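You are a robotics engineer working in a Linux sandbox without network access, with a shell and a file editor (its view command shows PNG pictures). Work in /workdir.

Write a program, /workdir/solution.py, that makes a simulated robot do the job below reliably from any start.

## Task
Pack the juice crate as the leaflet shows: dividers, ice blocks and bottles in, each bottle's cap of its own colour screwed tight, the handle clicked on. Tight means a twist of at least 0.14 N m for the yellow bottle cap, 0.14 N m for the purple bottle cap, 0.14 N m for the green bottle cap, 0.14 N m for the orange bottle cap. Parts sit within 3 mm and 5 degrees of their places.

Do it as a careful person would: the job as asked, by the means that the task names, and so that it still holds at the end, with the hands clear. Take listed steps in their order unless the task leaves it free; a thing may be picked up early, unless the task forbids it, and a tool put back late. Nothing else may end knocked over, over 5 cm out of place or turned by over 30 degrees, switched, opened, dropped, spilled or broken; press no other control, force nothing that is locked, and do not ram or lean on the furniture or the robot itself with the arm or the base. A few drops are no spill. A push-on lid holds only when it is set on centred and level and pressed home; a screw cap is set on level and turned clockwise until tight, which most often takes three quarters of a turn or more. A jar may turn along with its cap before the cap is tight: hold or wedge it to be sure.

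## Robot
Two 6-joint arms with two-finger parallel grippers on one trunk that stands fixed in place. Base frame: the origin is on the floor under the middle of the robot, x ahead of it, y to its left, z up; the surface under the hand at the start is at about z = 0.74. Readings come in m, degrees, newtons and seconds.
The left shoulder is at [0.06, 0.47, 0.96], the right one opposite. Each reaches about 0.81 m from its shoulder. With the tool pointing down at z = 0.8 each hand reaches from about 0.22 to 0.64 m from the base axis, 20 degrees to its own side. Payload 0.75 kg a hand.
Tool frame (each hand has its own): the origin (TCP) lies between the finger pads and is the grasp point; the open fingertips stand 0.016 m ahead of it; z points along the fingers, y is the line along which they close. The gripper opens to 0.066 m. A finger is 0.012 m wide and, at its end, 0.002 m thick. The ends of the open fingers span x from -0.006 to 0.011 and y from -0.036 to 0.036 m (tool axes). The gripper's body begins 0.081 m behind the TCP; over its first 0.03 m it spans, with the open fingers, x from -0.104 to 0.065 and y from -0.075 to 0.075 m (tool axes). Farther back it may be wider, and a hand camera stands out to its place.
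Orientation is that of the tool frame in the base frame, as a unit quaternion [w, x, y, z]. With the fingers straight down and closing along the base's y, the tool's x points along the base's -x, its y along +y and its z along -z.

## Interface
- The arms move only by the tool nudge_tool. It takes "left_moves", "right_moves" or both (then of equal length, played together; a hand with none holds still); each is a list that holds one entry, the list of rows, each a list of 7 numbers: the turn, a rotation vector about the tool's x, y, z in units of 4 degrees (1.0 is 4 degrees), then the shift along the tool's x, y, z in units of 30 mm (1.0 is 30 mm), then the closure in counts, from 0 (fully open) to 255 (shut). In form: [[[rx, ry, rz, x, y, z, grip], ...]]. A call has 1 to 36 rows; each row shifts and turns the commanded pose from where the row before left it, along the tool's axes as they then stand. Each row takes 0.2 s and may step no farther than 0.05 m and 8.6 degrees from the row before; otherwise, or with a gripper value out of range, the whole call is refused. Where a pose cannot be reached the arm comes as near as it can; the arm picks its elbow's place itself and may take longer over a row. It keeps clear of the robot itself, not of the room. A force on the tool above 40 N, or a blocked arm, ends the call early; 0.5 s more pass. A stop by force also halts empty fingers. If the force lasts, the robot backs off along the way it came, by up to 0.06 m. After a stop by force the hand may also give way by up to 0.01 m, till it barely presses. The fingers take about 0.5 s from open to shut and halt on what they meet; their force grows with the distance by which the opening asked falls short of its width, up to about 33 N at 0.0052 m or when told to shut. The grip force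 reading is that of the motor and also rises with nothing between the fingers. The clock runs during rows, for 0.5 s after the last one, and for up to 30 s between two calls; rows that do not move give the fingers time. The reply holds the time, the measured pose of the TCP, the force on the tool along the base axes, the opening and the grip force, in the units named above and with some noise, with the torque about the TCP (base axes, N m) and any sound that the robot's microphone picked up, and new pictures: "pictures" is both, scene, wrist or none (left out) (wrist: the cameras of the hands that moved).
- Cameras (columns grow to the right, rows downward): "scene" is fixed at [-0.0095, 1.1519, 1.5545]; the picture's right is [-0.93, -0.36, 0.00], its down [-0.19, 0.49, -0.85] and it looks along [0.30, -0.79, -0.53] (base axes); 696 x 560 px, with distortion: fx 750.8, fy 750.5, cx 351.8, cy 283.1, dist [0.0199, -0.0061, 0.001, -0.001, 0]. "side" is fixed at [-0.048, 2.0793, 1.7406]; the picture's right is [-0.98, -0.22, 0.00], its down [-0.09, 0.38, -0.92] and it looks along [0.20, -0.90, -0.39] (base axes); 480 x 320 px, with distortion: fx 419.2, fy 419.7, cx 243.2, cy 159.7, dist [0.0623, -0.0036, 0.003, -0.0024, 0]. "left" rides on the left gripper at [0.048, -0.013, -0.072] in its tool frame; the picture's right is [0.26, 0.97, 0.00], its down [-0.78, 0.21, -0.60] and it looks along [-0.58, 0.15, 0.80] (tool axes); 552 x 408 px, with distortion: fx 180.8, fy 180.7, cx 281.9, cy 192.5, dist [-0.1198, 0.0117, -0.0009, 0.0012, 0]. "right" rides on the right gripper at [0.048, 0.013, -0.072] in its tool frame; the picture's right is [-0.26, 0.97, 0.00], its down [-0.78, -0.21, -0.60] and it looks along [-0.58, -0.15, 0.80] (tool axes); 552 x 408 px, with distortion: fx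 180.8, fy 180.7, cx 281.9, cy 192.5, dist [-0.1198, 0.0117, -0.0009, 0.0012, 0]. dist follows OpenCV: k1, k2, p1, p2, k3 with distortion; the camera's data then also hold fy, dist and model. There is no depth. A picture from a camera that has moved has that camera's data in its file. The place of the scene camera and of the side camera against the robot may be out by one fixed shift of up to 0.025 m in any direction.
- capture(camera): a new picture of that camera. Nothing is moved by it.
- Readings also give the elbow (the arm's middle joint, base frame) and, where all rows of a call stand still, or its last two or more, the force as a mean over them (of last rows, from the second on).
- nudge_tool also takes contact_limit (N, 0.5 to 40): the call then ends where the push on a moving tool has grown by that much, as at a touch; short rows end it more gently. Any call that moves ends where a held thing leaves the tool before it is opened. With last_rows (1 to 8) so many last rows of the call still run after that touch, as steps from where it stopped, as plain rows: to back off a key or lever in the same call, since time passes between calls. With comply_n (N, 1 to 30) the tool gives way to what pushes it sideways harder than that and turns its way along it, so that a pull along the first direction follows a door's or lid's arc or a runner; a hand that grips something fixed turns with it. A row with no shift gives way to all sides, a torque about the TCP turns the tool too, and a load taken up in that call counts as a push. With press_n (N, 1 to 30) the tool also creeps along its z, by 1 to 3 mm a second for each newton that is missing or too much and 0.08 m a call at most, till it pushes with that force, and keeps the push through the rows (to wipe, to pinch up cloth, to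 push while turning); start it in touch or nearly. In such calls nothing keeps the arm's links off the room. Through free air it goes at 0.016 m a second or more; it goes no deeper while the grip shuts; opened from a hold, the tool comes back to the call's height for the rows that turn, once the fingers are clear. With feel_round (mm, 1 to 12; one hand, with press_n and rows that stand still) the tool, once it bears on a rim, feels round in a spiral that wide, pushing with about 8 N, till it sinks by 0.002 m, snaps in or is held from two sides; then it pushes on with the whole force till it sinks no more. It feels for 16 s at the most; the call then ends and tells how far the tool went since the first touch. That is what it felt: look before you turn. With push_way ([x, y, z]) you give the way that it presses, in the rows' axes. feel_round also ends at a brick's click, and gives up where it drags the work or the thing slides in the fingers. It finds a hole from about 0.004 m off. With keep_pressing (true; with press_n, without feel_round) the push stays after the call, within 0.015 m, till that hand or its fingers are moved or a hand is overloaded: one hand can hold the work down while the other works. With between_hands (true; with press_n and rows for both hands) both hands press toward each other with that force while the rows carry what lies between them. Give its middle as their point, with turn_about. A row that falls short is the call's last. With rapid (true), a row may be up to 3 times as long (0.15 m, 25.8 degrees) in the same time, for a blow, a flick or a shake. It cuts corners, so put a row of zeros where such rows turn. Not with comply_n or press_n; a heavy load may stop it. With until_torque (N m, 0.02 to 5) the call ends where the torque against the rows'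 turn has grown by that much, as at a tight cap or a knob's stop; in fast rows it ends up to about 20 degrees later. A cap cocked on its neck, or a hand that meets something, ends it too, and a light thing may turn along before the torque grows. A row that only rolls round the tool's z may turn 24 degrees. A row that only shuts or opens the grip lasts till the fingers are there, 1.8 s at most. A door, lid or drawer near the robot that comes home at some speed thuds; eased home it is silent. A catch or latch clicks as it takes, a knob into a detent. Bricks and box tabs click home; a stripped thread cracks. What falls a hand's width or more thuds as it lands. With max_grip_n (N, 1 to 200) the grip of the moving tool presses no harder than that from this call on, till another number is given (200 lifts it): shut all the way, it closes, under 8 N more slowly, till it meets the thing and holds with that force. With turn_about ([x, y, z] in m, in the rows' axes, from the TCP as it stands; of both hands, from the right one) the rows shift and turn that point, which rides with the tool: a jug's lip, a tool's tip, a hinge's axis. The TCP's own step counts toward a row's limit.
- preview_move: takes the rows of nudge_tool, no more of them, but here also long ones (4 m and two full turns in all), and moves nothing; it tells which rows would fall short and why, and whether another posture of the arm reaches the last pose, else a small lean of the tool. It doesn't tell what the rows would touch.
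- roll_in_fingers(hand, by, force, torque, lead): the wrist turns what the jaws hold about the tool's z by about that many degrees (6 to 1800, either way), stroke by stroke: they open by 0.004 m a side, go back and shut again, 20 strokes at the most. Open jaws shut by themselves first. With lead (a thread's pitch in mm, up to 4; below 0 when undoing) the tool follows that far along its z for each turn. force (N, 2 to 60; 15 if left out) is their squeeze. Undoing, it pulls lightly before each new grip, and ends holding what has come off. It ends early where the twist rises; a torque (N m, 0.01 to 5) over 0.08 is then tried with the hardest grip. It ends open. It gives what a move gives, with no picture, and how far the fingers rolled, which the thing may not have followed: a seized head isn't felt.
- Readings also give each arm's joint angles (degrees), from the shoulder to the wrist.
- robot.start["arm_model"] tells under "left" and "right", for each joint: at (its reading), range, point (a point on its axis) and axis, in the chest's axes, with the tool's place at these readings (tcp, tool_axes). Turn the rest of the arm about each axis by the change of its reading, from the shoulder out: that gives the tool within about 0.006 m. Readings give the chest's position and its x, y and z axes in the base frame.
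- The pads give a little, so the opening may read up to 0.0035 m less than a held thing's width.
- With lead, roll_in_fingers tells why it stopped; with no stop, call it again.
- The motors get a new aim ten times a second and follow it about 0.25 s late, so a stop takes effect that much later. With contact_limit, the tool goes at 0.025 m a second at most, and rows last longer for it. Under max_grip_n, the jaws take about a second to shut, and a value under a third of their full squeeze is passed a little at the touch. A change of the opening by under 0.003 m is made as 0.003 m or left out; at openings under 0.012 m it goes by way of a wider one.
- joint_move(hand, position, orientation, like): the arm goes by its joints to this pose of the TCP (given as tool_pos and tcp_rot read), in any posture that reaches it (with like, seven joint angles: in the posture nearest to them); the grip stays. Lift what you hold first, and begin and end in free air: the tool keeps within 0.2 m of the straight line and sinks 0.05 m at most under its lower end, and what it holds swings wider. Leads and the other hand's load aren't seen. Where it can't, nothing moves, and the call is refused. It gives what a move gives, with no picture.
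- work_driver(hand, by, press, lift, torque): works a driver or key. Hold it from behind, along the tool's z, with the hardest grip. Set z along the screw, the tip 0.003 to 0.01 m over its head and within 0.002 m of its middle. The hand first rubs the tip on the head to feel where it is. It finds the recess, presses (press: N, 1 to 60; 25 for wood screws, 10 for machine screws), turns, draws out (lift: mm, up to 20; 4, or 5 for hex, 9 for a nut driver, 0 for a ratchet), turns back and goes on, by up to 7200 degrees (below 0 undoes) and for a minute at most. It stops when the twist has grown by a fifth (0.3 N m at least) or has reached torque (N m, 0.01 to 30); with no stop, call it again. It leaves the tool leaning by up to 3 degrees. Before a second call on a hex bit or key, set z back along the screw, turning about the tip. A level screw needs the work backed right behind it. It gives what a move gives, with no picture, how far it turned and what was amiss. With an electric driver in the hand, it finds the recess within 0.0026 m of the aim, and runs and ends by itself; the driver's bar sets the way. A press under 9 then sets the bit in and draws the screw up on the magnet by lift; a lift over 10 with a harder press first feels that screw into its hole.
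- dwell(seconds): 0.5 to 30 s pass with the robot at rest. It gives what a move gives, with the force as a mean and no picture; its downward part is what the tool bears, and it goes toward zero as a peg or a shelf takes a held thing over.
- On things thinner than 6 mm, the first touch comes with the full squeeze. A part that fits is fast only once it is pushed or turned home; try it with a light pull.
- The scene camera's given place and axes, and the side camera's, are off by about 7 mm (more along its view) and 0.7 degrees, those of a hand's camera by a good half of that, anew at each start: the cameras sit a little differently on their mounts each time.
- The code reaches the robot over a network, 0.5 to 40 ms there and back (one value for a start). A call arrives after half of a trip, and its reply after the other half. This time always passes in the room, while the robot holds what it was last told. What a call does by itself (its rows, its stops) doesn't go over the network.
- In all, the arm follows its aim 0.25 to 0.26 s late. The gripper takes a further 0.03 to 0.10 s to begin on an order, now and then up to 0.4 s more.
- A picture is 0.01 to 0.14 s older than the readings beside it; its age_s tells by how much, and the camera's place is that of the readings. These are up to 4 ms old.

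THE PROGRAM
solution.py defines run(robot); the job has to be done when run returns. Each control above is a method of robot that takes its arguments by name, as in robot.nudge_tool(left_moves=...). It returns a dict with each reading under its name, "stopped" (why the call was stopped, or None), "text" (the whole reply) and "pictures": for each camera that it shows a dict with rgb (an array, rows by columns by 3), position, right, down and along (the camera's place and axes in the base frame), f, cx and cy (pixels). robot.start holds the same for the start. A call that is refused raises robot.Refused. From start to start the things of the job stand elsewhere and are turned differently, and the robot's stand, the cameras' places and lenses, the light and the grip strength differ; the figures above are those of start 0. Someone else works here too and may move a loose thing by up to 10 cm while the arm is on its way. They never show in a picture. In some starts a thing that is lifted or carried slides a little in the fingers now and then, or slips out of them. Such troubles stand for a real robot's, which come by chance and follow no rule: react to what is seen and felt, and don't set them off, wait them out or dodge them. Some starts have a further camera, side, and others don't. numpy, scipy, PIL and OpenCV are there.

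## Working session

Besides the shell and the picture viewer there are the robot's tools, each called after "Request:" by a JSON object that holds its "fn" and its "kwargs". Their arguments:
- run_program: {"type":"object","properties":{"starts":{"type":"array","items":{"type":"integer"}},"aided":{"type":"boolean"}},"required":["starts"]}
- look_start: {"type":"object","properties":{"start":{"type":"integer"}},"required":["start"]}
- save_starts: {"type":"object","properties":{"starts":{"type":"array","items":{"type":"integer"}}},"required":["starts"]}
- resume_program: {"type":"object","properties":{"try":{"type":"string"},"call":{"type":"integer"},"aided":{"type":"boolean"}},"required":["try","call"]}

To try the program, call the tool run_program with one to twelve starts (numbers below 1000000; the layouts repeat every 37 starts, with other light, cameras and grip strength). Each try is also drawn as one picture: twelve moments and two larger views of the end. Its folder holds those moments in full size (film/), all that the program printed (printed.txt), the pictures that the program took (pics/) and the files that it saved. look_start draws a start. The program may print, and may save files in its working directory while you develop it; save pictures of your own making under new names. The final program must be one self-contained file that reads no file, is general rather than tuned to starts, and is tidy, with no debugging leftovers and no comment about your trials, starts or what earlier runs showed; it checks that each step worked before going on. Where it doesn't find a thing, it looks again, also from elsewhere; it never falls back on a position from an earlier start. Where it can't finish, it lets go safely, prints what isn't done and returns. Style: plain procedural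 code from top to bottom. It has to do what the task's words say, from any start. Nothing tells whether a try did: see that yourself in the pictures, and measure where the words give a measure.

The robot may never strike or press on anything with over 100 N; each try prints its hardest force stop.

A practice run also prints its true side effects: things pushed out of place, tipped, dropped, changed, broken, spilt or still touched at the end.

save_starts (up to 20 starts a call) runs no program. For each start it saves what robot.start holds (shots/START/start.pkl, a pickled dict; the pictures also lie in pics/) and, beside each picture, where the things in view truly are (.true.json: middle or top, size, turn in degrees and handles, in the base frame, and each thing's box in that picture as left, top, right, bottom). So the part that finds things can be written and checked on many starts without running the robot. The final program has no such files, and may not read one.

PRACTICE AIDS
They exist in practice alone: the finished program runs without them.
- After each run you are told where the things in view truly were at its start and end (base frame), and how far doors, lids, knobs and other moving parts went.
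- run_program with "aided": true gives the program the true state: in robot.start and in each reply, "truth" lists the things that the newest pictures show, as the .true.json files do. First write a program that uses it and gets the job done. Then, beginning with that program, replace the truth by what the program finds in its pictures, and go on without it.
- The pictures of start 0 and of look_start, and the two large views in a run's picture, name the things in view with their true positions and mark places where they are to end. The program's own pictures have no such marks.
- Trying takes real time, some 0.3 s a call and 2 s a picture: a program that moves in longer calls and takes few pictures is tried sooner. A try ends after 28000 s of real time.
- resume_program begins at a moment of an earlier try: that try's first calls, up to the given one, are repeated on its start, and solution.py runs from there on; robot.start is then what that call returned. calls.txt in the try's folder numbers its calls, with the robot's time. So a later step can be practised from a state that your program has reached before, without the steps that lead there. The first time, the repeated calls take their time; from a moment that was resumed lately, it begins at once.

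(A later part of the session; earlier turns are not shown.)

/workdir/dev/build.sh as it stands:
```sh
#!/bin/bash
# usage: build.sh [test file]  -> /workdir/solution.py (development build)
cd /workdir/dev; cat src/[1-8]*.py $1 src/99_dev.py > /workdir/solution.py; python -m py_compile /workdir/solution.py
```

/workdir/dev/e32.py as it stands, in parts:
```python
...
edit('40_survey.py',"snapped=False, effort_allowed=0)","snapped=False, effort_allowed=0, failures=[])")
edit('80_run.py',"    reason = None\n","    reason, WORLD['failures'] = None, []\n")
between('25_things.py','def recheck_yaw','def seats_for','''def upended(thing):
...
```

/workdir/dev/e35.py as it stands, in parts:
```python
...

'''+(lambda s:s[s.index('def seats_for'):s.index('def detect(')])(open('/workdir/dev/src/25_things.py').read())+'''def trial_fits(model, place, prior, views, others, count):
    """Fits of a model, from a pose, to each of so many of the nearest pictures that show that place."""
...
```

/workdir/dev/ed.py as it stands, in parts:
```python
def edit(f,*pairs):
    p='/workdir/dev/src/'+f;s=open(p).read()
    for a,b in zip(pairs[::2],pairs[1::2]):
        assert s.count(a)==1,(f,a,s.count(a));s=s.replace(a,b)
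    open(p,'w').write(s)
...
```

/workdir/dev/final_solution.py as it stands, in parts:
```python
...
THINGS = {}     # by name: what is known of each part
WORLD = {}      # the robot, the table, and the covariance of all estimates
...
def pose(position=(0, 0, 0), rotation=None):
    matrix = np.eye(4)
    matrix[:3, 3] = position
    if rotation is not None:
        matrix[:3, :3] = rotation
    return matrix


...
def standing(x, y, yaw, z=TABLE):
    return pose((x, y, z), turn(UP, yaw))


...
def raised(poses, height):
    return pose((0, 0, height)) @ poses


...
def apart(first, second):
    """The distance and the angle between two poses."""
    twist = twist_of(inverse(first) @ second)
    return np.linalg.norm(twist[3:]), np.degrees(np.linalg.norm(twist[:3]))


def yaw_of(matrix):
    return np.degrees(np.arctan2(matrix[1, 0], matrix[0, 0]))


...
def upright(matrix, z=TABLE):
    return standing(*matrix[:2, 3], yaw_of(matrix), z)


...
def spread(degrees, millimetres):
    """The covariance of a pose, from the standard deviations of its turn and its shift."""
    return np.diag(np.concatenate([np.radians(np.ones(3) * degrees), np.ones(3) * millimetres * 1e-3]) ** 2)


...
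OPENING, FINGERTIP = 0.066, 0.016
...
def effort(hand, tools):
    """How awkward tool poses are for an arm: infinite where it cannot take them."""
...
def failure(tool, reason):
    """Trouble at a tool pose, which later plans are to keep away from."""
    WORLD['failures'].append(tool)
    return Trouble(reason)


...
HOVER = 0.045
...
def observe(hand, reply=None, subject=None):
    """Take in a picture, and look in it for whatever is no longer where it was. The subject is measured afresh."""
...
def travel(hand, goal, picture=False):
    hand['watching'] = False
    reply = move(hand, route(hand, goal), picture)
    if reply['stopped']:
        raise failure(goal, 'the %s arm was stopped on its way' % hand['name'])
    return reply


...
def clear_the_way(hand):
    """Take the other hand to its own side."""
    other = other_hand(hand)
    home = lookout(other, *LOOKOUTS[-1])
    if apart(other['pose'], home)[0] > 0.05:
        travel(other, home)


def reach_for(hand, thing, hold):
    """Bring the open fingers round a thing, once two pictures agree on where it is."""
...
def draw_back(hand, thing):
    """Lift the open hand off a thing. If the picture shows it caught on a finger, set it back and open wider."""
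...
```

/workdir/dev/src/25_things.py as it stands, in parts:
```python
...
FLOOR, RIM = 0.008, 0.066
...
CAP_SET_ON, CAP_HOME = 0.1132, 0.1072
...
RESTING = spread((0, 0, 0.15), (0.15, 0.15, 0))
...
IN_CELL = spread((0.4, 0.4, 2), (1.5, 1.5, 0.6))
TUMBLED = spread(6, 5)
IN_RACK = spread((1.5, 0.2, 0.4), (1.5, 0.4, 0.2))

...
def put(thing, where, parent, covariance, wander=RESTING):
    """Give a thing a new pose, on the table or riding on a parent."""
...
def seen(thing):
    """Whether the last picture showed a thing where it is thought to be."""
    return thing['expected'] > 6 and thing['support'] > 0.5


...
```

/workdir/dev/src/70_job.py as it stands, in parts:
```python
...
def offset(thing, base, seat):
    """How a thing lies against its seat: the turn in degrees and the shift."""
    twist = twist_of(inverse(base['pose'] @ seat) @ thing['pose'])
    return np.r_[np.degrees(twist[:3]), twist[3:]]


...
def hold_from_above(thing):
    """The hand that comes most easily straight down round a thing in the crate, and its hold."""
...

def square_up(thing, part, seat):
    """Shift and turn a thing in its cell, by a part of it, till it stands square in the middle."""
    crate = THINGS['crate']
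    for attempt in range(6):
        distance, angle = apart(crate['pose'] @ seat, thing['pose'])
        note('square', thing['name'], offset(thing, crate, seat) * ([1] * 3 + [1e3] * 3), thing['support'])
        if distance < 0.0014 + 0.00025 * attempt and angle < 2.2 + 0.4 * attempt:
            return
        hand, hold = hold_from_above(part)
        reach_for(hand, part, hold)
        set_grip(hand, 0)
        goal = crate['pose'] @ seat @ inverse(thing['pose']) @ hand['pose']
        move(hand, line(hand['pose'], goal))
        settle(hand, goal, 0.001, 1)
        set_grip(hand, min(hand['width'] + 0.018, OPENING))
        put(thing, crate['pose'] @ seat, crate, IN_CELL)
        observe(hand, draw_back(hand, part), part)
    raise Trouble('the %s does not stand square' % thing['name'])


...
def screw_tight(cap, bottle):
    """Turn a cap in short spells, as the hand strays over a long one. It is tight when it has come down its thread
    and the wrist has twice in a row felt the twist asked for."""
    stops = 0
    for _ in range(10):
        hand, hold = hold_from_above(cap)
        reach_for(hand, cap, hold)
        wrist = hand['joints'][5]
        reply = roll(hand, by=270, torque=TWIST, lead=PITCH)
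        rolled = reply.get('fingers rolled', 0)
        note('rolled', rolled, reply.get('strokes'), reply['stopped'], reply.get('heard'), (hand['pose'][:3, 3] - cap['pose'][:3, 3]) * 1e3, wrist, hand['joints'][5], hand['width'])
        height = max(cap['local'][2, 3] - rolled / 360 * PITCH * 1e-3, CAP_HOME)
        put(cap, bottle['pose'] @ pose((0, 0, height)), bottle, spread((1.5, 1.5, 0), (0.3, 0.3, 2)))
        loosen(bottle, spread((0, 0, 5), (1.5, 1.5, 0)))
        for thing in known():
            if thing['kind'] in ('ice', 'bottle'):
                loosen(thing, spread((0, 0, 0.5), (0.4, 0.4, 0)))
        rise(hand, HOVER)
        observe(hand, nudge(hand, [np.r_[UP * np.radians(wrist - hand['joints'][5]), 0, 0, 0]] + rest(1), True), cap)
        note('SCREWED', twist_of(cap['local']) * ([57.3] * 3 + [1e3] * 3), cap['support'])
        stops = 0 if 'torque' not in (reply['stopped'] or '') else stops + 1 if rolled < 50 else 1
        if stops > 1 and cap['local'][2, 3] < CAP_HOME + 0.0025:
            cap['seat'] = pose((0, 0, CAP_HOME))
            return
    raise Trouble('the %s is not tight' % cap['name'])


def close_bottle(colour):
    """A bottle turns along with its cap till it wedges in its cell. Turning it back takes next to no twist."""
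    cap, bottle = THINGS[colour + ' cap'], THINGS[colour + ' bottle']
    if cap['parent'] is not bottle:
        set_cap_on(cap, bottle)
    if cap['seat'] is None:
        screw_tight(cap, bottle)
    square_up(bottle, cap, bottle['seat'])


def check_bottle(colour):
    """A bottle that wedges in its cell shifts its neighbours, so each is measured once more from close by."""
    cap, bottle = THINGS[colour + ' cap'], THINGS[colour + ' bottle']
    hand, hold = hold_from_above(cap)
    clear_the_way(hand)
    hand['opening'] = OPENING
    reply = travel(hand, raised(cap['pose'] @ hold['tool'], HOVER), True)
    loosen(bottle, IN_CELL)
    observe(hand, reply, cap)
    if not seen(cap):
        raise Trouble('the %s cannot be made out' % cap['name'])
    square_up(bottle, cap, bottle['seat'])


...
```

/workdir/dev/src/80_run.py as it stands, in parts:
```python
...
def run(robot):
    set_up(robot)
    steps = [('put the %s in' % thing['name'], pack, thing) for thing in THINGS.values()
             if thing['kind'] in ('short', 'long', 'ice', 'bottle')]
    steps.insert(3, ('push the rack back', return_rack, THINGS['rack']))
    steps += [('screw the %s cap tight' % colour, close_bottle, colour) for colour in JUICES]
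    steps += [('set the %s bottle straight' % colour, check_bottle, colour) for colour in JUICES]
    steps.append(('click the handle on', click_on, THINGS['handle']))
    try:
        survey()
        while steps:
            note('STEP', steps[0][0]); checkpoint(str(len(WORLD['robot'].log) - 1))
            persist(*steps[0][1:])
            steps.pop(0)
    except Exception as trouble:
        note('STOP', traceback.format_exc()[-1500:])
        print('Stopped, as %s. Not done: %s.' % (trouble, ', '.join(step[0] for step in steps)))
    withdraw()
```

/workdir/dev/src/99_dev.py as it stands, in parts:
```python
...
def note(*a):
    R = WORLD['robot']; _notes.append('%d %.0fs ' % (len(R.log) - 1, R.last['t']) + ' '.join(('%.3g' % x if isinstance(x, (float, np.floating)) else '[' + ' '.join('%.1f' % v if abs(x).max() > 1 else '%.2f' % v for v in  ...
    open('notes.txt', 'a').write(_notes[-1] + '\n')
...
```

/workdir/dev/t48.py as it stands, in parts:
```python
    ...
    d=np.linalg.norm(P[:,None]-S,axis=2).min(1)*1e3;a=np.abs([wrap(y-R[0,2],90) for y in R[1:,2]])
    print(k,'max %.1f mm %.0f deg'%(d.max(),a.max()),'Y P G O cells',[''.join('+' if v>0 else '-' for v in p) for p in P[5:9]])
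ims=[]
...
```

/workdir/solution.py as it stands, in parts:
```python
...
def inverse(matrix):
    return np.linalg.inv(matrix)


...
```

```bash
cd /workdir/dev; cat src/50_plan.py
```

```text
# ---------------------------------------------------------------- keeping clear

STAND_CORNER = (0.19, 0.85)    # the x of the front and the z of the top of the robot's stand
TABLE_END = 0.6                # farther than this to either side, a wall may stand


def lattice(xs, ys, zs):
    return np.stack(np.meshgrid(xs, ys, zs), -1).reshape(-1, 3) * 1e-3


HAND_BODY = np.vstack([lattice((-34, 0, 34), np.linspace(-78, 78, 9), [-67]),
                       lattice((48, 68), (-30, 0, 30), (-63, -95)),
                       lattice((-55, -82, -110), (-34, 0, 34), (-85, -150)),
                       lattice((-42, 42), (-42, 42), (-160, -240))])


def hand_points(opening):
    """Points all over a hand, in the tool's frame."""
    points = [HAND_BODY]
    for z in (16, 8, 0, -9, -18, -27, -36, -45, -55):
        back, front, inner, outer = [np.interp(z, (-55, -36, 16), ends)
                                     for ends in ((-27, -21, -1.5), (26, 18, 8), (7, 5, 0), (26, 25, 2))]
        ys = opening * 500 + np.linspace(inner, outer, 2 + (z < -10))
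        points.append(lattice((back, (back + front) / 2, front), np.r_[-ys, ys], [z]))
    return np.vstack(points)


def block_gaps(thing, points):
    """For each of a thing's upright blocks, how far points lie beside it and over it."""
    frame, blocks = upright(thing['pose'], thing['pose'][2, 3]), np.array(thing['blocks']) * 1e-3
    if tilt_of(thing['pose']) > 20:
        body = apply(thing['pose'], outline(thing))
        middle, size, yaw = cv2.minAreaRect(body[:, :2].astype(np.float32))
        frame, blocks = standing(*middle, yaw, 0), [(0, 0, size[0] / 2, size[1] / 2, 0, body[:, 2].max())]
    local = apply(inverse(frame), points)
    for x, y, half_length, half_width, radius, top in blocks:
        along = np.abs(local[..., 0] - x) - half_length + radius
        across = np.abs(local[..., 1] - y) - half_width + radius
        aside = np.hypot(np.maximum(along, 0), np.maximum(across, 0)) + np.minimum(np.maximum(along, across), 0)
        yield aside - radius, local[..., 2] - top


def gap_to(thing, points):
    """How far each set of points stays from a thing."""
    return np.min([np.maximum(aside, over).min(-1) for aside, over in block_gaps(thing, points)], 0)


def stand_gap(points):
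    """How far each set of points stays from the robot's stand."""
    return np.max(points[..., ::2] - STAND_CORNER, -1).min(-1)


def leaflet_gap(points):
    """How far each set of points stays from the space behind the parts, where the leaflet may lean."""
    depth = np.interp(points[..., 1], GRID[0, :, 1], WORLD['depth'])
    return (depth + 0.45 * (points[..., 2] - TABLE) - points[..., 0]).min(-1)


def wall_risk(points):
    """The cost of having each set of points out at an end of the table."""
    return (np.maximum(np.abs(points[..., 1]).max(-1) - TABLE_END, 0) / 0.02) ** 2


def inland(points):
    """How far each set of points stays inside the part of the table that is known to be there."""
    right, left = WORLD['sides']
    return np.min([points[..., 0] - WORLD['edge'] - 0.02, points[..., 1] - right, left - points[..., 1]], 0).min(-1)


def obstacles(without=None):
    """The things that stand about, but for one and all that rides on it."""
    return [thing for thing in known() if 'joints' not in lineage(thing)[-1] and not rides_on(thing, without)]


def zone(where):
    """A patch of the table that a hand will need."""
    return dict(kind='zone', pose=standing(*where[:2, 3], 0), blocks=[(0, 0, 85, 85, 85, 100)])


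def can_set_aside(thing):
    return thing['parent'] is None and thing['kind'] not in ('crate', 'rack')


def caps_beside(thing, where):
    """Caps that would lie so close to the crate at a pose that they could not be taken once it is full."""
    return [cap for cap in obstacles(thing) if thing['kind'] == 'crate' and cap['kind'] == 'cap' and not is_lost(cap)
            and gap_to(dict(thing, pose=where), cap['pose'][None, :3, 3]) < 0.06]


def top_of(thing):
    return apply(thing['pose'], thing['shape']['points'])[:, 2].max()


def crowding(points, things):
    """The cost of having sets of points among things, and for each set the things that would have to go first."""
    cost = (4 * ramp(leaflet_gap(points), 0, -0.02) + 2 * ramp(stand_gap(points), 0.02, 0) + wall_risk(points)
            + np.where((leaflet_gap(points) < -0.035) | (stand_gap(points) < -0.002), np.inf, 0))
    blockers = [[] for _ in points]
    for thing in things:
        gap = gap_to(thing, points) - 0.004 * (thing['kind'] == 'crate')
        if can_set_aside(thing):
            cost += 1.5 * ramp(gap, 0.02, 0.005) + 4 * (gap < 0.005)
            for i in np.flatnonzero(gap < 0.005):
                blockers[i].append(thing)
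        else:
            cost += ramp(gap, 0.008, 0.001) + np.where(gap < 0.001, np.inf, 0)
    return cost, blockers


def failure(tool, reason):
    """Trouble at a tool pose, which later plans are to keep away from."""
    WORLD['failures'].append(tool)
    return Trouble(reason)


def within_reach(hand, tools):
    """Tool poses, drawn in toward the shoulder as far as the arm needs."""
    tools = np.array(tools)
    wrists = tools[:, :3, 3] - HAND_LENGTH * tools[:, :3, 2] - hand['shoulder']
    allowed = np.sqrt(np.maximum(0.596 ** 2 - wrists[:, 2] ** 2, 0.01))
    excess = np.maximum(np.linalg.norm(wrists[:, :2], axis=1) - allowed, 0)
    tools[:, :2, 3] -= unit(wrists[:, :2]) * excess[:, None]
    return tools


def lifted_clear(tools, points, margin):
    """Tool poses, each raised till the hand's points pass over the table and the things by a margin."""
    swept = carried(tools, points)
    lifts = [(margin - over - 2 * np.maximum(aside - margin, 0)).max(1)
             for thing in obstacles() for aside, over in block_gaps(thing, swept)]
    lifts = np.max([*lifts, TABLE + 0.025 - swept[..., 2].min(1), np.zeros(len(tools))], 0)
    return [raised(tool, lifts[max(i - 1, 0):i + 2].max()) for i, tool in enumerate(tools)]


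def drop_risk(load):
    """How much harm a slip would do at each step of a way: from high up, on to a thing, or off the table."""
    height = load[..., 2].min(1) - TABLE
    beside = np.min([aside.min(1) for thing in obstacles() for aside, _ in block_gaps(thing, load)], 0)
    return 2 * height + 0.5 * ramp(beside, 0.03, 0) + (0.1 + 3 * height) * ramp(inland(load), 0.07, -0.02)


def courses(hand, goal):
    """Ways to a tool pose, with their costs: turning either way round, bowed aside with a load, or with each joint
    turning evenly, which always leads there but tilts the tool on the way."""
    start = hand['pose']
    sideways = np.cross(goal[:3, 3] - start[:3, 3], UP)
    for spins, bow in product((0, -1, 1), (0, -0.15, 0.15, -0.35, 0.35) if hand['held'] else (0,)):
        course = np.array([start] + line(start, goal, 0.02, spins))
        course[:, :3, 3] += bow * np.outer(np.sin(np.linspace(0, np.pi, len(course))), sideways)
        if np.abs(np.diff(arm_joints(hand, within_reach(hand, course))[:, 5])).max() < 180:
            yield course, 0
    ends = arm_joints(hand, np.array([start, goal]))
    yield np.array([joint_frames(hand, joints)[-1] for joints in np.linspace(*ends, 30)]), 30


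def route(hand, goal):
    """A way to a tool pose that keeps well clear. What the hand holds goes low, and round things if it can."""
    start, held = hand['pose'], hand['held']
    load = apply(held['local'], outline(held)) if held else np.zeros((0, 3))
    points = np.vstack([hand_points(max(hand['width'], hand['opening'])), load])
    now = np.clip(arm_joints(hand, start), LOWEST, HIGHEST)
    best, best_cost = None, np.inf
    for (course, cost), margin in product(courses(hand, goal), (0.028, 0.06)):
        if held:
            course[:, 2, 3] = min(start[2, 3], goal[2, 3])
        stops = [start, *lifted_clear(course, points, margin), goal]
        tools = [tool for before, after in zip(stops, stops[1:]) if max(apart(before, after)) > 1e-3
                 for tool in line(before, after, 0.025)]
        tools = within_reach(hand, tools or [goal])
        joints = np.vstack([now, arm_joints(hand, tools)])
        if np.any((joints < LOWEST - 6) | (joints > HIGHEST + 6)) or np.abs(np.diff(joints, axis=0)).max() > 50:
            continue
        swept = carried(tools, points)
        gaps = np.min([*(gap_to(thing, swept) for thing in obstacles()), stand_gap(swept) + 0.015], 0)
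        cost += np.sum(0.05 + ramp(gaps, 0.028, 0) ** 2 + 30 * ramp(gaps, 0.006, -0.01) + wall_risk(swept) / 4
                       + ramp(leaflet_gap(swept), 0.01, -0.03) + (drop_risk(carried(tools, load)) if held else 0))
        if cost < best_cost:
            best, best_cost = tools, cost
    if best is None:
        raise failure(goal, 'the %s arm finds no way' % hand['name'])
    return list(best)


# ---------------------------------------------------------------- choosing how to take a thing

PAD = np.array([0.003, 0, 0.0095])
HOVER = 0.045
ALL_ROUND, LENGTHWISE, CROSSWISE = range(0, 360, 15), (0, 180), (90, 270)

# For each kind: where the pads may take it (mm), the headings of the tool, the width there (mm), and a cost.
HOLDS = dict(
    crate=[((x, y, 54), LENGTHWISE, 10, abs(x) / 60) for x in (-62, -45, -12, 0, 12, 45, 62) for y in (-59.6, 59.6)]
    + [((x, y, 54), CROSSWISE, 10, 1.5) for x in (-88.2, 88.2) for y in (-34, 34)]
    + [((x, 0, 57), LENGTHWISE, 27.6, 1.5) for x in (-108, 108)],
    short=[((x, 0, 49), LENGTHWISE, 5.1, abs(x) / 20) for x in (-26, -12, 12, 26)],
    long=[((x, 0, 49), LENGTHWISE, 5.1, abs(x) / 20) for x in (-10, 0, 10)],
    ice=[((0, 0, 80), LENGTHWISE + CROSSWISE, 47, 0)],
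    bottle=[((0, 0, 114), ALL_ROUND, 32, 0), ((0, 0, 75), LENGTHWISE + CROSSWISE, 48, 3)],
    cap=[((0, 0, 10.5), ALL_ROUND, 39.2, 0)],
    handle=[((x, 0, 117), LENGTHWISE, 21.6, abs(x) / 10) for x in (-15, 0, 15)]
    + [((x, 0, 65), CROSSWISE, 19.6, 8) for x in (-104, 104)])

# A thing that has fallen may also be taken farther down its body, and an ice block across its corners.
LYING_HOLDS = dict(
    ice=[((0, 0, 80), range(45, 360, 90), 58, 3)] + [((0, 0, z), LENGTHWISE + CROSSWISE, 47, 8) for z in (30, 55)],
    bottle=[((0, 0, z), LENGTHWISE + CROSSWISE, 48, 11) for z in (30, 52)])


def holds_of(thing):
    """The ways to take a thing, coming down on it: the tool's pose in the thing's frame, the width between the pads,
    and a cost."""
    ways, tilts, heights = HOLDS[thing['kind']], {tilt: (tilt / 30) ** 2 for tilt in (0, 10, 20, 30, 38, 45, 51)}, [0]
    if has_fallen(thing):
        ways = ways + LYING_HOLDS.get(thing['kind'], [])
        tilts, heights = {side * tilt: 0 for side in (-1, 1) for tilt in (0, 20, 39, 45, 51, 70, 90)}, [0, 0.015, 0.03]
    end = upended(thing) if tilt_of(thing['pose']) > 135 else np.eye(4)
    holds = [dict(tool=end @ pose(np.array(point) * 1e-3, pointing(heading, tilt)) @ pose(-PAD), width=width * 1e-3,
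                  cost=cost + tilts[tilt] + 6 * (has_fallen(thing) and headings is ALL_ROUND))
             for point, headings, width, cost in ways for heading in headings for tilt in tilts]
    points = open_hands([hold['tool'] for hold in holds], holds, 0.008)
    points = np.hstack([points + height * thing['pose'][2, :3] for height in heights])
    inside = [np.all(points @ solid['normals'].T < solid['offsets'] + 0.001, -1).any(1)
              for solid in thing['shape']['solids']]
    return [hold for hold, meets in zip(holds, np.any(inside, 0)) if not meets]


def open_hands(tools, holds, room):
    """The points of a hand at each of these holds, with its fingers open by room a side."""
    hands = {width: hand_points(min(width + 2 * room, OPENING)) for width in {hold['width'] for hold in holds}}
    return np.array([apply(tool, hands[hold['width']]) for tool, hold in zip(tools, holds)])


def hand_cost(tools, holds, room, things):
    """The cost of a hand at each of these holds, and what is in its way. It shuns poses at which it has failed."""
    points = open_hands(tools, holds, room)
    cost, blockers = crowding(points, things)
    for failed in WORLD['failures']:
        distances = np.linalg.norm(carried(tools, HAND_BODY) - apply(failed, HAND_BODY), axis=2).max(1)
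        cost += 3 * ramp(distances, 0.12, 0.04)
    return cost + np.where(points[..., 2].min(1) < TABLE + 0.0015, np.inf, 0), blockers


def headroom(thing, target):
    """How far over its target a thing clears all that stands near."""
    body = apply(target, outline(thing)) * (1, 1, 0)
    tops = [top_of(other) for other in obstacles(thing) if gap_to(other, body) < 0.03]
    return max(max(tops, default=0) + 0.015 - target[2, 3], 0.03)


def barred(blockers, staying):
    """The cost of having things in the way that are named as staying."""
    return np.array([np.inf if any(thing['name'] in staying for thing in things) else 0 for things in blockers])


def best_plan(thing, targets, costs=None, start=None, staying=()):
    """The best hand, hold and target for bringing a thing to one of the targets, or None."""
    holds = holds_of(thing)
    tools = np.array([hold['tool'] for hold in holds])
    picks = (thing['pose'] if start is None else start) @ tools
    taking, in_way = hand_cost(picks, holds, 0.008, obstacles(thing) if start is None else [])
    taking += barred(in_way, staying) + [hold['cost'] for hold in holds]
    best = dict(cost=np.inf)
    for target, extra in zip(targets, np.zeros(len(targets)) if costs is None else costs):
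        places, rise = target @ tools, headroom(thing, target)
        for hand in HANDS.values():
            cost = (taking + extra + effort(hand, picks) + effort(hand, places)
                    + (effort(hand, raised(picks, HOVER)) + effort(hand, raised(places, rise))) / 4)
            chosen = np.flatnonzero(cost < best['cost'])
            if len(chosen):
                leaving, beside = hand_cost(places[chosen], [holds[i] for i in chosen], 0.004, obstacles(thing))
                leaving += barred(beside, staying)
                i = np.argmin(cost[chosen] + leaving)
                if cost[chosen[i]] + leaving[i] < best['cost']:
                    best = dict(cost=cost[chosen[i]] + leaving[i], hand=hand, hold=holds[chosen[i]], target=target,
                                blockers=in_way[chosen[i]] + beside[i])
    return best if 'hand' in best else None


def best_target(hand, targets, costs=0):
    """The best of the targets for what a hand holds, as it holds it."""
    tools = np.array(targets).reshape(-1, 4, 4) @ inverse(hand['held']['local'])
    crowded, blockers = crowding(carried(tools, hand_points(hand['width'] + 0.008)), obstacles())
    costs = costs + effort(hand, tools) + crowded + [np.inf if things else 0 for things in blockers]
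    if not np.isfinite(costs).any():
        raise Trouble('there is no place for the %s' % hand['held']['name'])
    return targets[costs.argmin()]


def free_spots(thing, avoid=(), stance=np.eye(4)):
    """Poses on the table where a thing stands, or has another stance, free and within easy reach, with their costs."""
    plan = GRID[::3, ::3].reshape(-1, 2)
    plan = plan[(inland(plan[:, None]) > 0) & (plan[:, 0] < 0.58)]
    shoulders = np.array([hand['shoulder'][:2] for hand in HANDS.values()])
    distances = np.linalg.norm(plan[:, None] - shoulders, axis=2)
    body = np.unique(np.round(apply(stance, outline(thing)) * (100, 100, 0)) / 100, axis=0)
    rack = THINGS['rack']
    vacated = [] if rack['home'] is None else [dict(rack, pose=rack['home'])]
    things = [*obstacles(thing), *vacated, *avoid]
    spots, costs = [], []
    for yaw in yaw_of(thing['pose']) + np.arange(0, 360 if tilt_of(thing['pose']) > 8 else thing['period'], 30):
        points = apply(standing(0, 0, yaw), body) + np.c_[plan, np.zeros(len(plan))][:, None]
        gap = np.min([gap_to(other, points) - 0.04 * (other['kind'] == 'crate') for other in things], 0)
        common = (3 * ramp(gap, 0.07, 0.02) + np.where(gap < 0.015, np.inf, 0)
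                  + 3 * np.linalg.norm(plan - thing['pose'][:2, 3], axis=1) + 1.5 * ramp(inland(points), 0.06, 0)
                  + np.where((inland(points) < 0) | (leaflet_gap(points) < 0.02), np.inf, 0))
        for distance in distances.T:
            cost = common + 3 * ramp(distance, 0.45, 0.6) + 3 * ramp(distance, 0.3, 0.2)
            for _ in range(3):
                i = cost.argmin()
                if np.isfinite(cost[i]):
                    spots.append(standing(*plan[i], yaw) @ stance)
                    costs.append(cost[i])
                cost[np.linalg.norm(plan - plan[i], axis=1) < 0.07] = np.inf
    return spots, costs


def righting_costs(thing, spots):
    """How awkward it is to take a thing that lies at each of the spots aslant, so that it can be stood up."""
    holds = [hold for hold in holds_of(dict(thing, pose=spots[0])) if abs(tilt_of(hold['tool']) - 135) < 10]
    tools = np.array([hold['tool'] for hold in holds])
    return [np.min(hand_cost(spot @ tools, holds, 0.008, obstacles(thing))[0] + [hold['cost'] for hold in holds]
                   + [effort(hand, spot @ tools) for hand in HANDS.values()]) for spot in spots]


def aside_plan(thing, avoid=(), staying=()):
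    """The best plan for standing a thing on a free spot. If it lies so that no hand can stand it up, the plan is to
    lay it down where one can. A cap that is upside down is so stood on its rim."""
    plan = best_plan(thing, *free_spots(thing, avoid), staying=staying)
    if plan or tilt_of(thing['pose']) < 80:
        return plan
    middle = apply(thing['pose'], outline(thing)).mean(0)
    stance, rolls = inverse(standing(*middle[:2], 0)) @ thing['pose'], [0]
    if thing['kind'] == 'cap' and tilt_of(thing['pose']) > 135:
        stance, rolls = pose((0, 0, 0.0196), turn(ACROSS, 90)), range(0, 360, 45)
    spots, costs = free_spots(thing, avoid, stance)
    if not spots:
        return None
    targets = [spot @ standing(0, 0, roll, 0) for spot in spots for roll in rolls]
    costs = np.repeat(np.add(costs, righting_costs(thing, spots)), len(rolls))
    return best_plan(thing, targets, costs, staying=staying)


def zones_of(thing, plan):
    """The patches of the table that the hand will need for a plan."""
    return [zone(where @ plan['hold']['tool'] @ pose((0, 0, -back)))
            for where in (thing['pose'], plan['target']) for back in (0, 0.12)]


def slide_path(start, end):
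    """Poses of a thing that slides over the table. It is well under way before it turns."""
    yaw = wrap(yaw_of(end) - yaw_of(start))
    shares = np.linspace(0, 1, 3 + int(max(apart(start, end)[0] / 0.015, abs(yaw) / 4)))
    return np.array([standing(*(start + share * (end - start))[:2, 3], yaw_of(start) + yaw * ramp(share, 0.2, 1))
                     for share in shares])


def best_slide(thing, part, targets, costs):
    """The best hand, hold on a part of it, and target for sliding a thing over the table, or None."""
    holds = holds_of(part)
    tools = inverse(thing['pose']) @ part['pose'] @ np.array([hold['tool'] for hold in holds])
    own = [other for other in known() if rides_on(other, thing) and other is not part]
    taking, in_way = hand_cost(thing['pose'] @ tools, holds, 0.008, obstacles(thing) + own)
    taking += [hold['cost'] for hold in holds]
    body, best = outline(thing), dict(cost=np.inf)
    for i in np.argsort(costs):
        if costs[i] >= best['cost']:
            break
        path = slide_path(thing['pose'], targets[i])
        swept = carried(path[1:], body).reshape(1, -1, 3)
        sweeping, touched = crowding(swept, obstacles(thing))
        for hand in HANDS.values():
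            cost = (costs[i] + sweeping + taking + effort(hand, path[:, None] @ tools).max(0)
                    + effort(hand, raised(path[[0, -1], None] @ tools, HOVER)).sum(0) / 4)
            for k in np.argsort(cost)[:6]:
                if cost[k] < best['cost']:
                    points = carried(path @ tools[k], hand_points(holds[k]['width'] + 0.008))
                    passing, beside = crowding(points.reshape(1, -1, 3), obstacles(thing))
                    if cost[k] + passing[0] < best['cost']:
                        best = dict(cost=cost[k] + passing[0], hand=hand, hold=holds[k], target=targets[i],
                                    blockers=in_way[k] + touched[0] + beside[0])
    return best if 'hand' in best else None
```

```bash
cd /workdir/dev; python t50.py 2>&1 | tail -14; python - <<'E'
import re
src=open('t48.py').read().split('ims=[]')[0].replace("print(k,'max %.1f mm %.0f deg'%(d.max(),a.max()),'Y P G O cells',[''.join('+' if v>0 else '-' for v in p) for p in P[5:9]])","print(k,d.round(1),a)")
exec(src)
E
cat src/10_geom.py | sed -n 1,119p
```

```text
green bottle    3.1 -0.5 / 2.3  0.1 |  0.5 -0.3 / 0.5  0.3 |  0.7 -1.6 / 0.3 -1.2 | -0.2 -0.4 /-0.5 -0.3 |  0.8  0.4 / 0.5  0.6 |  0.7  0.8 / 0.6  2.0
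yellow bottl   -0.3 -0.4 / 0.1  0.3 |  0.2  0.3 / 0.5  0.3 |  0.4 -1.5 / 0.3 -1.2 | -0.0 -0.4 /-0.5 -0.3 |  0.4  0.5 / 0.5  0.6 |  0.3  1.0 / 0.6  2.0
purple bottl   -0.2 -0.4 / 0.1  0.3 |  0.3 -0.0 / 0.5  0.3 |  0.4 -1.4 / 0.3 -1.2 | -0.0 -0.4 /-0.5 -0.3 |  0.4  0.5 / 0.5  0.6 |  0.3  1.0 / 0.6  2.0
orange bottl    0.1  0.3 / 0.1  0.3 |  0.4  0.2 / 0.5  0.3 |  0.5  0.9 / 1.4  1.4 | -0.1 -0.4 /-0.5 -0.3 |  0.7  0.5 / 0.5  0.6 |  0.4  1.2 / 0.6  2.0
e handle on     0.1  0.2 / 0.1  0.3 |  0.4  0.1 / 0.5  0.3 |  0.3  0.9 / 1.4  1.4 | -0.2 -0.3 /-0.5 -0.3 |  0.7  0.5 / 0.5  0.6 |  0.4  1.2 / 0.6  2.0
               -0.0 -0.1 / 0.1  0.3 |  0.6 -0.2 / 1.4  0.6 |  0.7  1.3 / 2.3  1.8 | -0.2  0.8 / 0.5  0.1 |  0.7  0.2 / 1.4  1.0 | -0.0  1.7 / 1.6  2.3
(21, 6, 4) belief rms [0.97 1.14 0.88 1.11 0.98 1.26] truth rms [1.38 1.38 1.51 1.17 1.24 1.36] diff rms [0.82 0.93 1.1  0.78 0.66 1.05]
belief mean [[0.4, 0.1], [0.5, -0.6], [-0.0, -0.1], [-0.4, 0.3], [0.1, -0.1], [-0.0, 0.1]]
truth mean [[0.7, 0.3], [1.0, -0.2], [0.2, -0.5], [-0.4, -0.1], [0.1, -0.3], [0.1, 0.1]]
belief max [1.76 1.77 1.8  1.82 1.84 1.94 2.27 2.6 ] truth max [2.12 2.16 2.17 2.23 2.31 2.31 2.81 2.93]
{'green': (-0.057, 0.0285), 'orange': (0.057, 0.0285), 'yellow': (-0.057, -0.0285), 'purple': (0.057, -0.0285)}
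200 [1.1 0.7 1.  0.4 0.4 1.7 1.6 0.6 0.9 0. ] [0. 0. 0. 0. 0. 1. 2. 0. 1. 0.]
201 [1.4 0.6 1.  1.4 1.7 2.1 1.3 3.6 1.7 0. ] [0. 0. 0. 1. 0. 2. 3. 0. 2. 1.]
202 [0.8 0.3 1.4 1.4 1.5 0.9 1.7 0.6 1.8 0. ] [0. 0. 0. 0. 1. 1. 1. 2. 1. 0.]
203 [0.4 0.4 0.  0.9 1.4 0.9 1.  2.2 0.9 0. ] [0. 0. 0. 0. 0. 1. 0. 0. 0. 0.]
204 [0.5 0.9 0.  1.  1.9 2.2 1.1 1.8 1.1 0. ] [0. 0. 0. 0. 1. 1. 2. 0. 0. 0.]
205 [0.4 0.4 0.  1.8 1.4 1.6 0.8 2.4 1.  0. ] [0. 0. 0. 1. 1. 1. 2. 0. 2. 0.]
206 [0.3 1.  0.  1.3 0.3 0.6 2.4 2.7 0.6 0. ] [0. 0. 0. 1. 0. 0. 0. 1. 2. 0.]
207 [0.8 0.6 1.4 1.6 2.  1.4 0.5 2.  1.8 0. ] [0. 0. 0. 1. 2. 1. 2. 2. 0. 0.]
208 [0.9 0.2 0.  0.2 1.3 2.1 2.  1.1 1.3 0. ] [0. 0. 0. 0. 0. 0. 0. 1. 1. 0.]
209 [0.6 0.6 1.  1.4 1.8 1.1 1.2 3.6 0.7 0. ] [0. 0. 0. 0. 1. 1. 1. 1. 1. 0.]
210 [0.4 1.3 1.4 0.8 1.3 0.9 1.6 0.9 1.6 0. ] [0. 0. 0. 0. 0. 1. 3. 2. 2. 0.]
211 [0.6 0.6 1.  1.5 0.8 0.5 1.8 0.7 0.6 0. ] [0. 0. 0. 1. 1. 0. 1. 3. 1. 0.]
"""Packs the juice crate: dividers, ice blocks, bottles, caps and handle.

The hand cameras find every part by its colour and measure it by fitting a model to its edges. The same
fits calibrate the arms as they go. Lengths are in metres and angles in degrees; a pose is a 4 x 4 matrix.
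"""
from itertools import product

import cv2
import numpy as np
from scipy.linalg import block_diag
from scipy.ndimage import map_coordinates
from scipy.spatial.transform import Rotation

TABLE = 0.74
AHEAD, ACROSS, UP = np.eye(3)

HANDS = {}      # by name: what is known of each arm
THINGS = {}     # by name: what is known of each part
WORLD = {}      # the robot, the table, and the covariance of all estimates


class Trouble(Exception):
    """A step has not worked."""


# ---------------------------------------------------------------- poses

def pose(position=(0, 0, 0), rotation=None):
    matrix = np.eye(4)
    matrix[:3, 3] = position
    if rotation is not None:
        matrix[:3, :3] = rotation
    return matrix


def turn(axis, degrees):
    return cv2.Rodrigues(np.asarray(axis, float) * np.radians(degrees))[0]


def rotvec(rotation):
    return Rotation.from_matrix(rotation).as_rotvec()


def standing(x, y, yaw, z=TABLE):
    return pose((x, y, z), turn(UP, yaw))


def pointing(heading, tilt):
    """The turn of a tool that points down, but for a tilt toward the heading."""
    return turn(UP, heading) @ turn(ACROSS, 180 - tilt)


def raised(poses, height):
    return pose((0, 0, height)) @ poses


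def inverse(matrix):
    return np.linalg.inv(matrix)


def apply(matrix, points):
    return np.asarray(points, float) @ matrix[:3, :3].T + matrix[:3, 3]


def carried(poses, points):
    """Points as they lie at each of many poses."""
    return points @ np.swapaxes(poses[..., :3, :3], -1, -2) + poses[..., None, :3, 3]


def twisted(twist):
    """The pose for a turn (radians) and a shift, given as six numbers."""
    return pose(twist[3:], cv2.Rodrigues(np.array(twist[:3], float))[0])


def twist_of(matrix):
    return np.concatenate([rotvec(matrix[:3, :3]), matrix[:3, 3]])


def apart(first, second):
    """The distance and the angle between two poses."""
    twist = twist_of(inverse(first) @ second)
    return np.linalg.norm(twist[3:]), np.degrees(np.linalg.norm(twist[:3]))


def yaw_of(matrix):
    return np.degrees(np.arctan2(matrix[1, 0], matrix[0, 0]))


def tilt_of(matrix):
    return np.degrees(np.arccos(np.clip(matrix[2, 2], -1, 1)))


def upright(matrix, z=TABLE):
    return standing(*matrix[:2, 3], yaw_of(matrix), z)


def wrap(angle, period=360.0):
    return (angle + period / 2) % period - period / 2


def unit(vectors):
    return vectors / np.maximum(np.linalg.norm(vectors, axis=-1, keepdims=True), 1e-12)


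def ramp(values, low, high):
    return np.clip((values - low) / (high - low), 0, 1)


def spread(degrees, millimetres):
    """The covariance of a pose, from the standard deviations of its turn and its shift."""
    return np.diag(np.concatenate([np.radians(np.ones(3) * degrees), np.ones(3) * millimetres * 1e-3]) ** 2)


def respread(covariance, frame):
    """The covariance of a pose, told for a frame that rides on it."""
    rotation = frame[:3, :3].T
    carry = np.block([[rotation, np.zeros((3, 3))], [rotation @ np.cross(np.eye(3), frame[:3, 3]).T, rotation]])
    return carry @ covariance @ carry.T
```

```bash
cd /workdir/dev; cat ed.py; python - <<'E'
from ed import *
edit('src/70_job.py', '''def square_up(thing, part, seat):
    """Shift and turn a thing in its cell, by a part of it, till it stands square in the middle."""
    crate = THINGS['crate']
    for attempt in range(6):
        distance, angle = apart(crate['pose'] @ seat, thing['pose'])
        note('square', thing['name'], offset(thing, crate, seat) * ([1] * 3 + [1e3] * 3), thing['support'])
        if distance < 0.0014 + 0.00025 * attempt and angle < 2.2 + 0.4 * attempt:
            return
        hand, hold = hold_from_above(part)
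        reach_for(hand, part, hold)
''', '''def gauge(hand, thing, part, hold):
    """Measure how a thing stands on the floor of its cell, from two sides of a part of it."""
    crate, above = THINGS['crate'], raised(part['pose'] @ hold['tool'], HOVER)
    turned = min((above @ standing(0, 0, yaw, 0) for yaw in (-90, 90)), key=lambda tool: effort(hand, tool))
    clear_the_way(hand)
    hand['opening'] = OPENING
    put(thing, crate['pose'] @ upright(thing['local'] @ pose((0, 0, 0.1)), FLOOR), crate, ON_FLOOR)
    for tool in (turned, above):
        observe(hand, travel(hand, tool, True), part)
        note('gauge', thing['name'], thing['local'][:3, 3] * 1e3, yaw_of(thing['local']), part['support'], thing['support'])
    if not seen(part):
        raise failure(above, 'the %s cannot be made out' % part['name'])


def square_up(thing, part, seat):
    """Shift and turn a thing in its cell, by a part of it, till it stands square in the middle."""
    crate = THINGS['crate']
    for attempt in range(7):
        hand, hold = hold_from_above(part)
        gauge(hand, thing, part, hold)
        distance, angle = apart(crate['pose'] @ seat, thing['pose'])
        note('square', thing['name'], offset(thing, crate, seat) * ([1] * 3 + [1e3] * 3), thing['support'])
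        if distance < 0.0014 + 0.00015 * attempt and angle < 2.2 + 0.3 * attempt:
            return
        reach_for(hand, part, hold)
        if attempt:
            WORLD['failures'].append(hand['pose'])
''', '''        put(thing, crate['pose'] @ seat, crate, IN_CELL)
        observe(hand, draw_back(hand, part), part)
''', '''        put(thing, crate['pose'] @ seat, crate, IN_CELL)
        observe(hand, draw_back(hand, part), part)
''', '''            cap['seat'] = pose((0, 0, CAP_HOME))
            return
''', '''            cap['seat'] = pose((0, 0, CAP_HOME))
            put(cap, bottle['pose'] @ cap['seat'], bottle, ON_THREAD, 0 * RESTING)
            return
''')
s=open('src/70_job.py').read()
a=s.index("    cap, bottle = THINGS[colour + ' cap'], THINGS[colour + ' bottle']\n    hand, hold = hold_from_above(cap)\n    clear_the_way(hand)")
b=s.index("    square_up(bottle, cap, bottle['seat'])",a)
s=s[:a]+"    cap, bottle = THINGS[colour + ' cap'], THINGS[colour + ' bottle']\n"+s[b:]
open('src/70_job.py','w').write(s)
edit('src/25_things.py', '''TUMBLED = spread(6, 5)
''', '''ON_FLOOR = spread((0.05, 0.05, 2), (1.5, 1.5, 0.15))
ON_THREAD = spread((0.3, 0.3, 0), (0.15, 0.15, 0.4))
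TUMBLED = spread(6, 5)
''')
E
diff -r src src_bak8
```

```text
def edit(f,*pairs):
    p='/workdir/dev/src/'+f;s=open(p).read()
    for a,b in zip(pairs[::2],pairs[1::2]):
        assert s.count(a)==1,(f,a,s.count(a));s=s.replace(a,b)
    open(p,'w').write(s)
def between(f,a,b,new):
    p='/workdir/dev/src/'+f;s=open(p).read();i=s.index(a);j=s.index(b,i) if b else len(s)
    open(p,'w').write(s[:i]+new+s[j:])Traceback (most recent call last):
  File "<stdin>", line 2, in <module>
  File "/workdir/dev/ed.py", line 2, in edit
    p='/workdir/dev/src/'+f;s=open(p).read()
                              ~~~~^^^
FileNotFoundError: [Errno 2] No such file or directory: '/workdir/dev/src/src/70_job.py'
```

```bash
cd /workdir/dev; python - <<'E'
from ed import *
edit('70_job.py', '''def square_up(thing, part, seat):
    """Shift and turn a thing in its cell, by a part of it, till it stands square in the middle."""
    crate = THINGS['crate']
    for attempt in range(6):
        distance, angle = apart(crate['pose'] @ seat, thing['pose'])
        note('square', thing['name'], offset(thing, crate, seat) * ([1] * 3 + [1e3] * 3), thing['support'])
        if distance < 0.0014 + 0.00025 * attempt and angle < 2.2 + 0.4 * attempt:
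            return
        hand, hold = hold_from_above(part)
        reach_for(hand, part, hold)
''', '''def gauge(hand, thing, part, hold):
    """Measure how a thing stands on the floor of its cell, from two sides of a part of it."""
    crate, above = THINGS['crate'], raised(part['pose'] @ hold['tool'], HOVER)
    turned = min((above @ standing(0, 0, yaw, 0) for yaw in (-90, 90)), key=lambda tool: effort(hand, tool))
    clear_the_way(hand)
    hand['opening'] = OPENING
    put(thing, crate['pose'] @ upright(thing['local'] @ pose((0, 0, 0.1)), FLOOR), crate, ON_FLOOR)
    for tool in (turned, above):
        observe(hand, travel(hand, tool, True), part)
        note('gauge', thing['name'], thing['local'][:3, 3] * 1e3, yaw_of(thing['local']), part['support'], thing['support'])
    if not seen(part):
        raise failure(above, 'the %s cannot be made out' % part['name'])


def square_up(thing, part, seat):
    """Shift and turn a thing in its cell, by a part of it, till it stands square in the middle. A hold that has
    failed at this is changed for another."""
    crate = THINGS['crate']
    for attempt in range(7):
        hand, hold = hold_from_above(part)
        gauge(hand, thing, part, hold)
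        distance, angle = apart(crate['pose'] @ seat, thing['pose'])
        note('square', thing['name'], offset(thing, crate, seat) * ([1] * 3 + [1e3] * 3), thing['support'])
        if distance < 0.0014 + 0.00015 * attempt and angle < 2.2 + 0.3 * attempt:
            return
        reach_for(hand, part, hold)
        if attempt:
            WORLD['failures'].append(hand['pose'])
''', '''            cap['seat'] = pose((0, 0, CAP_HOME))
            return
''', '''            cap['seat'] = pose((0, 0, CAP_HOME))
            put(cap, bottle['pose'] @ cap['seat'], bottle, ON_THREAD, 0 * RESTING)
            return
''')
s=open('src/70_job.py').read()
a=s.index("    cap, bottle = THINGS[colour + ' cap'], THINGS[colour + ' bottle']\n    hand, hold = hold_from_above(cap)\n    clear_the_way(hand)")
b=s.index("    square_up(bottle, cap, bottle['seat'])",a)
s=s[:a]+"    cap, bottle = THINGS[colour + ' cap'], THINGS[colour + ' bottle']\n"+s[b:]
open('src/70_job.py','w').write(s)
edit('25_things.py', '''TUMBLED = spread(6, 5)
''', '''ON_FLOOR = spread((0.05, 0.05, 2), (1.5, 1.5, 0.15))
ON_THREAD = spread((0.3, 0.3, 0), (0.15, 0.15, 0.4))
TUMBLED = spread(6, 5)
''')
E
diff -r src src_bak8
```

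```text
diff -r src/25_things.py src_bak8/25_things.py
30,31d29
< ON_FLOOR = spread((0.05, 0.05, 2), (1.5, 1.5, 0.15))
< ON_THREAD = spread((0.3, 0.3, 0), (0.15, 0.15, 0.4))
diff -r src/70_job.py src_bak8/70_job.py
211,224d210
< def gauge(hand, thing, part, hold):
<     """Measure how a thing stands on the floor of its cell, from two sides of a part of it."""
<     crate, above = THINGS['crate'], raised(part['pose'] @ hold['tool'], HOVER)
<     turned = min((above @ standing(0, 0, yaw, 0) for yaw in (-90, 90)), key=lambda tool: effort(hand, tool))
<     clear_the_way(hand)
<     hand['opening'] = OPENING
<     put(thing, crate['pose'] @ upright(thing['local'] @ pose((0, 0, 0.1)), FLOOR), crate, ON_FLOOR)
<     for tool in (turned, above):
<         observe(hand, travel(hand, tool, True), part)
<         note('gauge', thing['name'], thing['local'][:3, 3] * 1e3, yaw_of(thing['local']), part['support'], thing['support'])
<     if not seen(part):
<         raise failure(above, 'the %s cannot be made out' % part['name'])
< 
< 
226,227c212
<     """Shift and turn a thing in its cell, by a part of it, till it stands square in the middle. A hold that has
<     failed at this is changed for another."""
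---
>     """Shift and turn a thing in its cell, by a part of it, till it stands square in the middle."""
229,231c214
<     for attempt in range(7):
<         hand, hold = hold_from_above(part)
<         gauge(hand, thing, part, hold)
---
>     for attempt in range(6):
234c217
<         if distance < 0.0014 + 0.00015 * attempt and angle < 2.2 + 0.3 * attempt:
---
>         if distance < 0.0014 + 0.00025 * attempt and angle < 2.2 + 0.4 * attempt:
235a219
>         hand, hold = hold_from_above(part)
237,238d220
<         if attempt:
<             WORLD['failures'].append(hand['pose'])
320d301
<             put(cap, bottle['pose'] @ cap['seat'], bottle, ON_THREAD, 0 * RESTING)
337a319,326
>     hand, hold = hold_from_above(cap)
>     clear_the_way(hand)
>     hand['opening'] = OPENING
>     reply = travel(hand, raised(cap['pose'] @ hold['tool'], HOVER), True)
>     loosen(bottle, IN_CELL)
>     observe(hand, reply, cap)
>     if not seen(cap):
>         raise Trouble('the %s cannot be made out' % cap['name'])
```

```bash
cd /workdir/dev; python - <<'E'
from ed import *
edit('70_job.py', '''    put(thing, crate['pose'] @ upright(thing['local'] @ pose((0, 0, 0.1)), FLOOR), crate, ON_FLOOR)
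''','''    top = inverse(crate['pose']) @ thing['pose'] @ pose((0, 0, 0.1))
    put(thing, crate['pose'] @ upright(top, FLOOR), crate, ON_FLOOR)
''', '''def check_bottle(colour):
    """A bottle that wedges in its cell shifts its neighbours, so each is measured once more from close by."""
    cap, bottle = THINGS[colour + ' cap'], THINGS[colour + ' bottle']
    square_up(bottle, cap, bottle['seat'])


''', '', '''    """A bottle turns along with its cap till it wedges in its cell. Turning it back takes next to no twist."""
''', '''    """Cap a bottle, unless that is done, and set it straight. A bottle turns along with its cap till it wedges in its
    cell, which shifts its neighbours too. Turning it back takes next to no twist."""
''')
edit('80_run.py', "check_bottle", "close_bottle")
E
grep -n "def loose_parts" -A4 src/*.py; ./build.sh; md5sum ../solution.py
```

```text
src/40_survey.py:63:def loose_parts():
src/40_survey.py-64-    return [thing for thing in THINGS.values() if thing['parent'] is None]
src/40_survey.py-65-
src/40_survey.py-66-
src/40_survey.py-67-def survey():
0154eacd522643f409d93f1659c19ae9  ../solution.py
```

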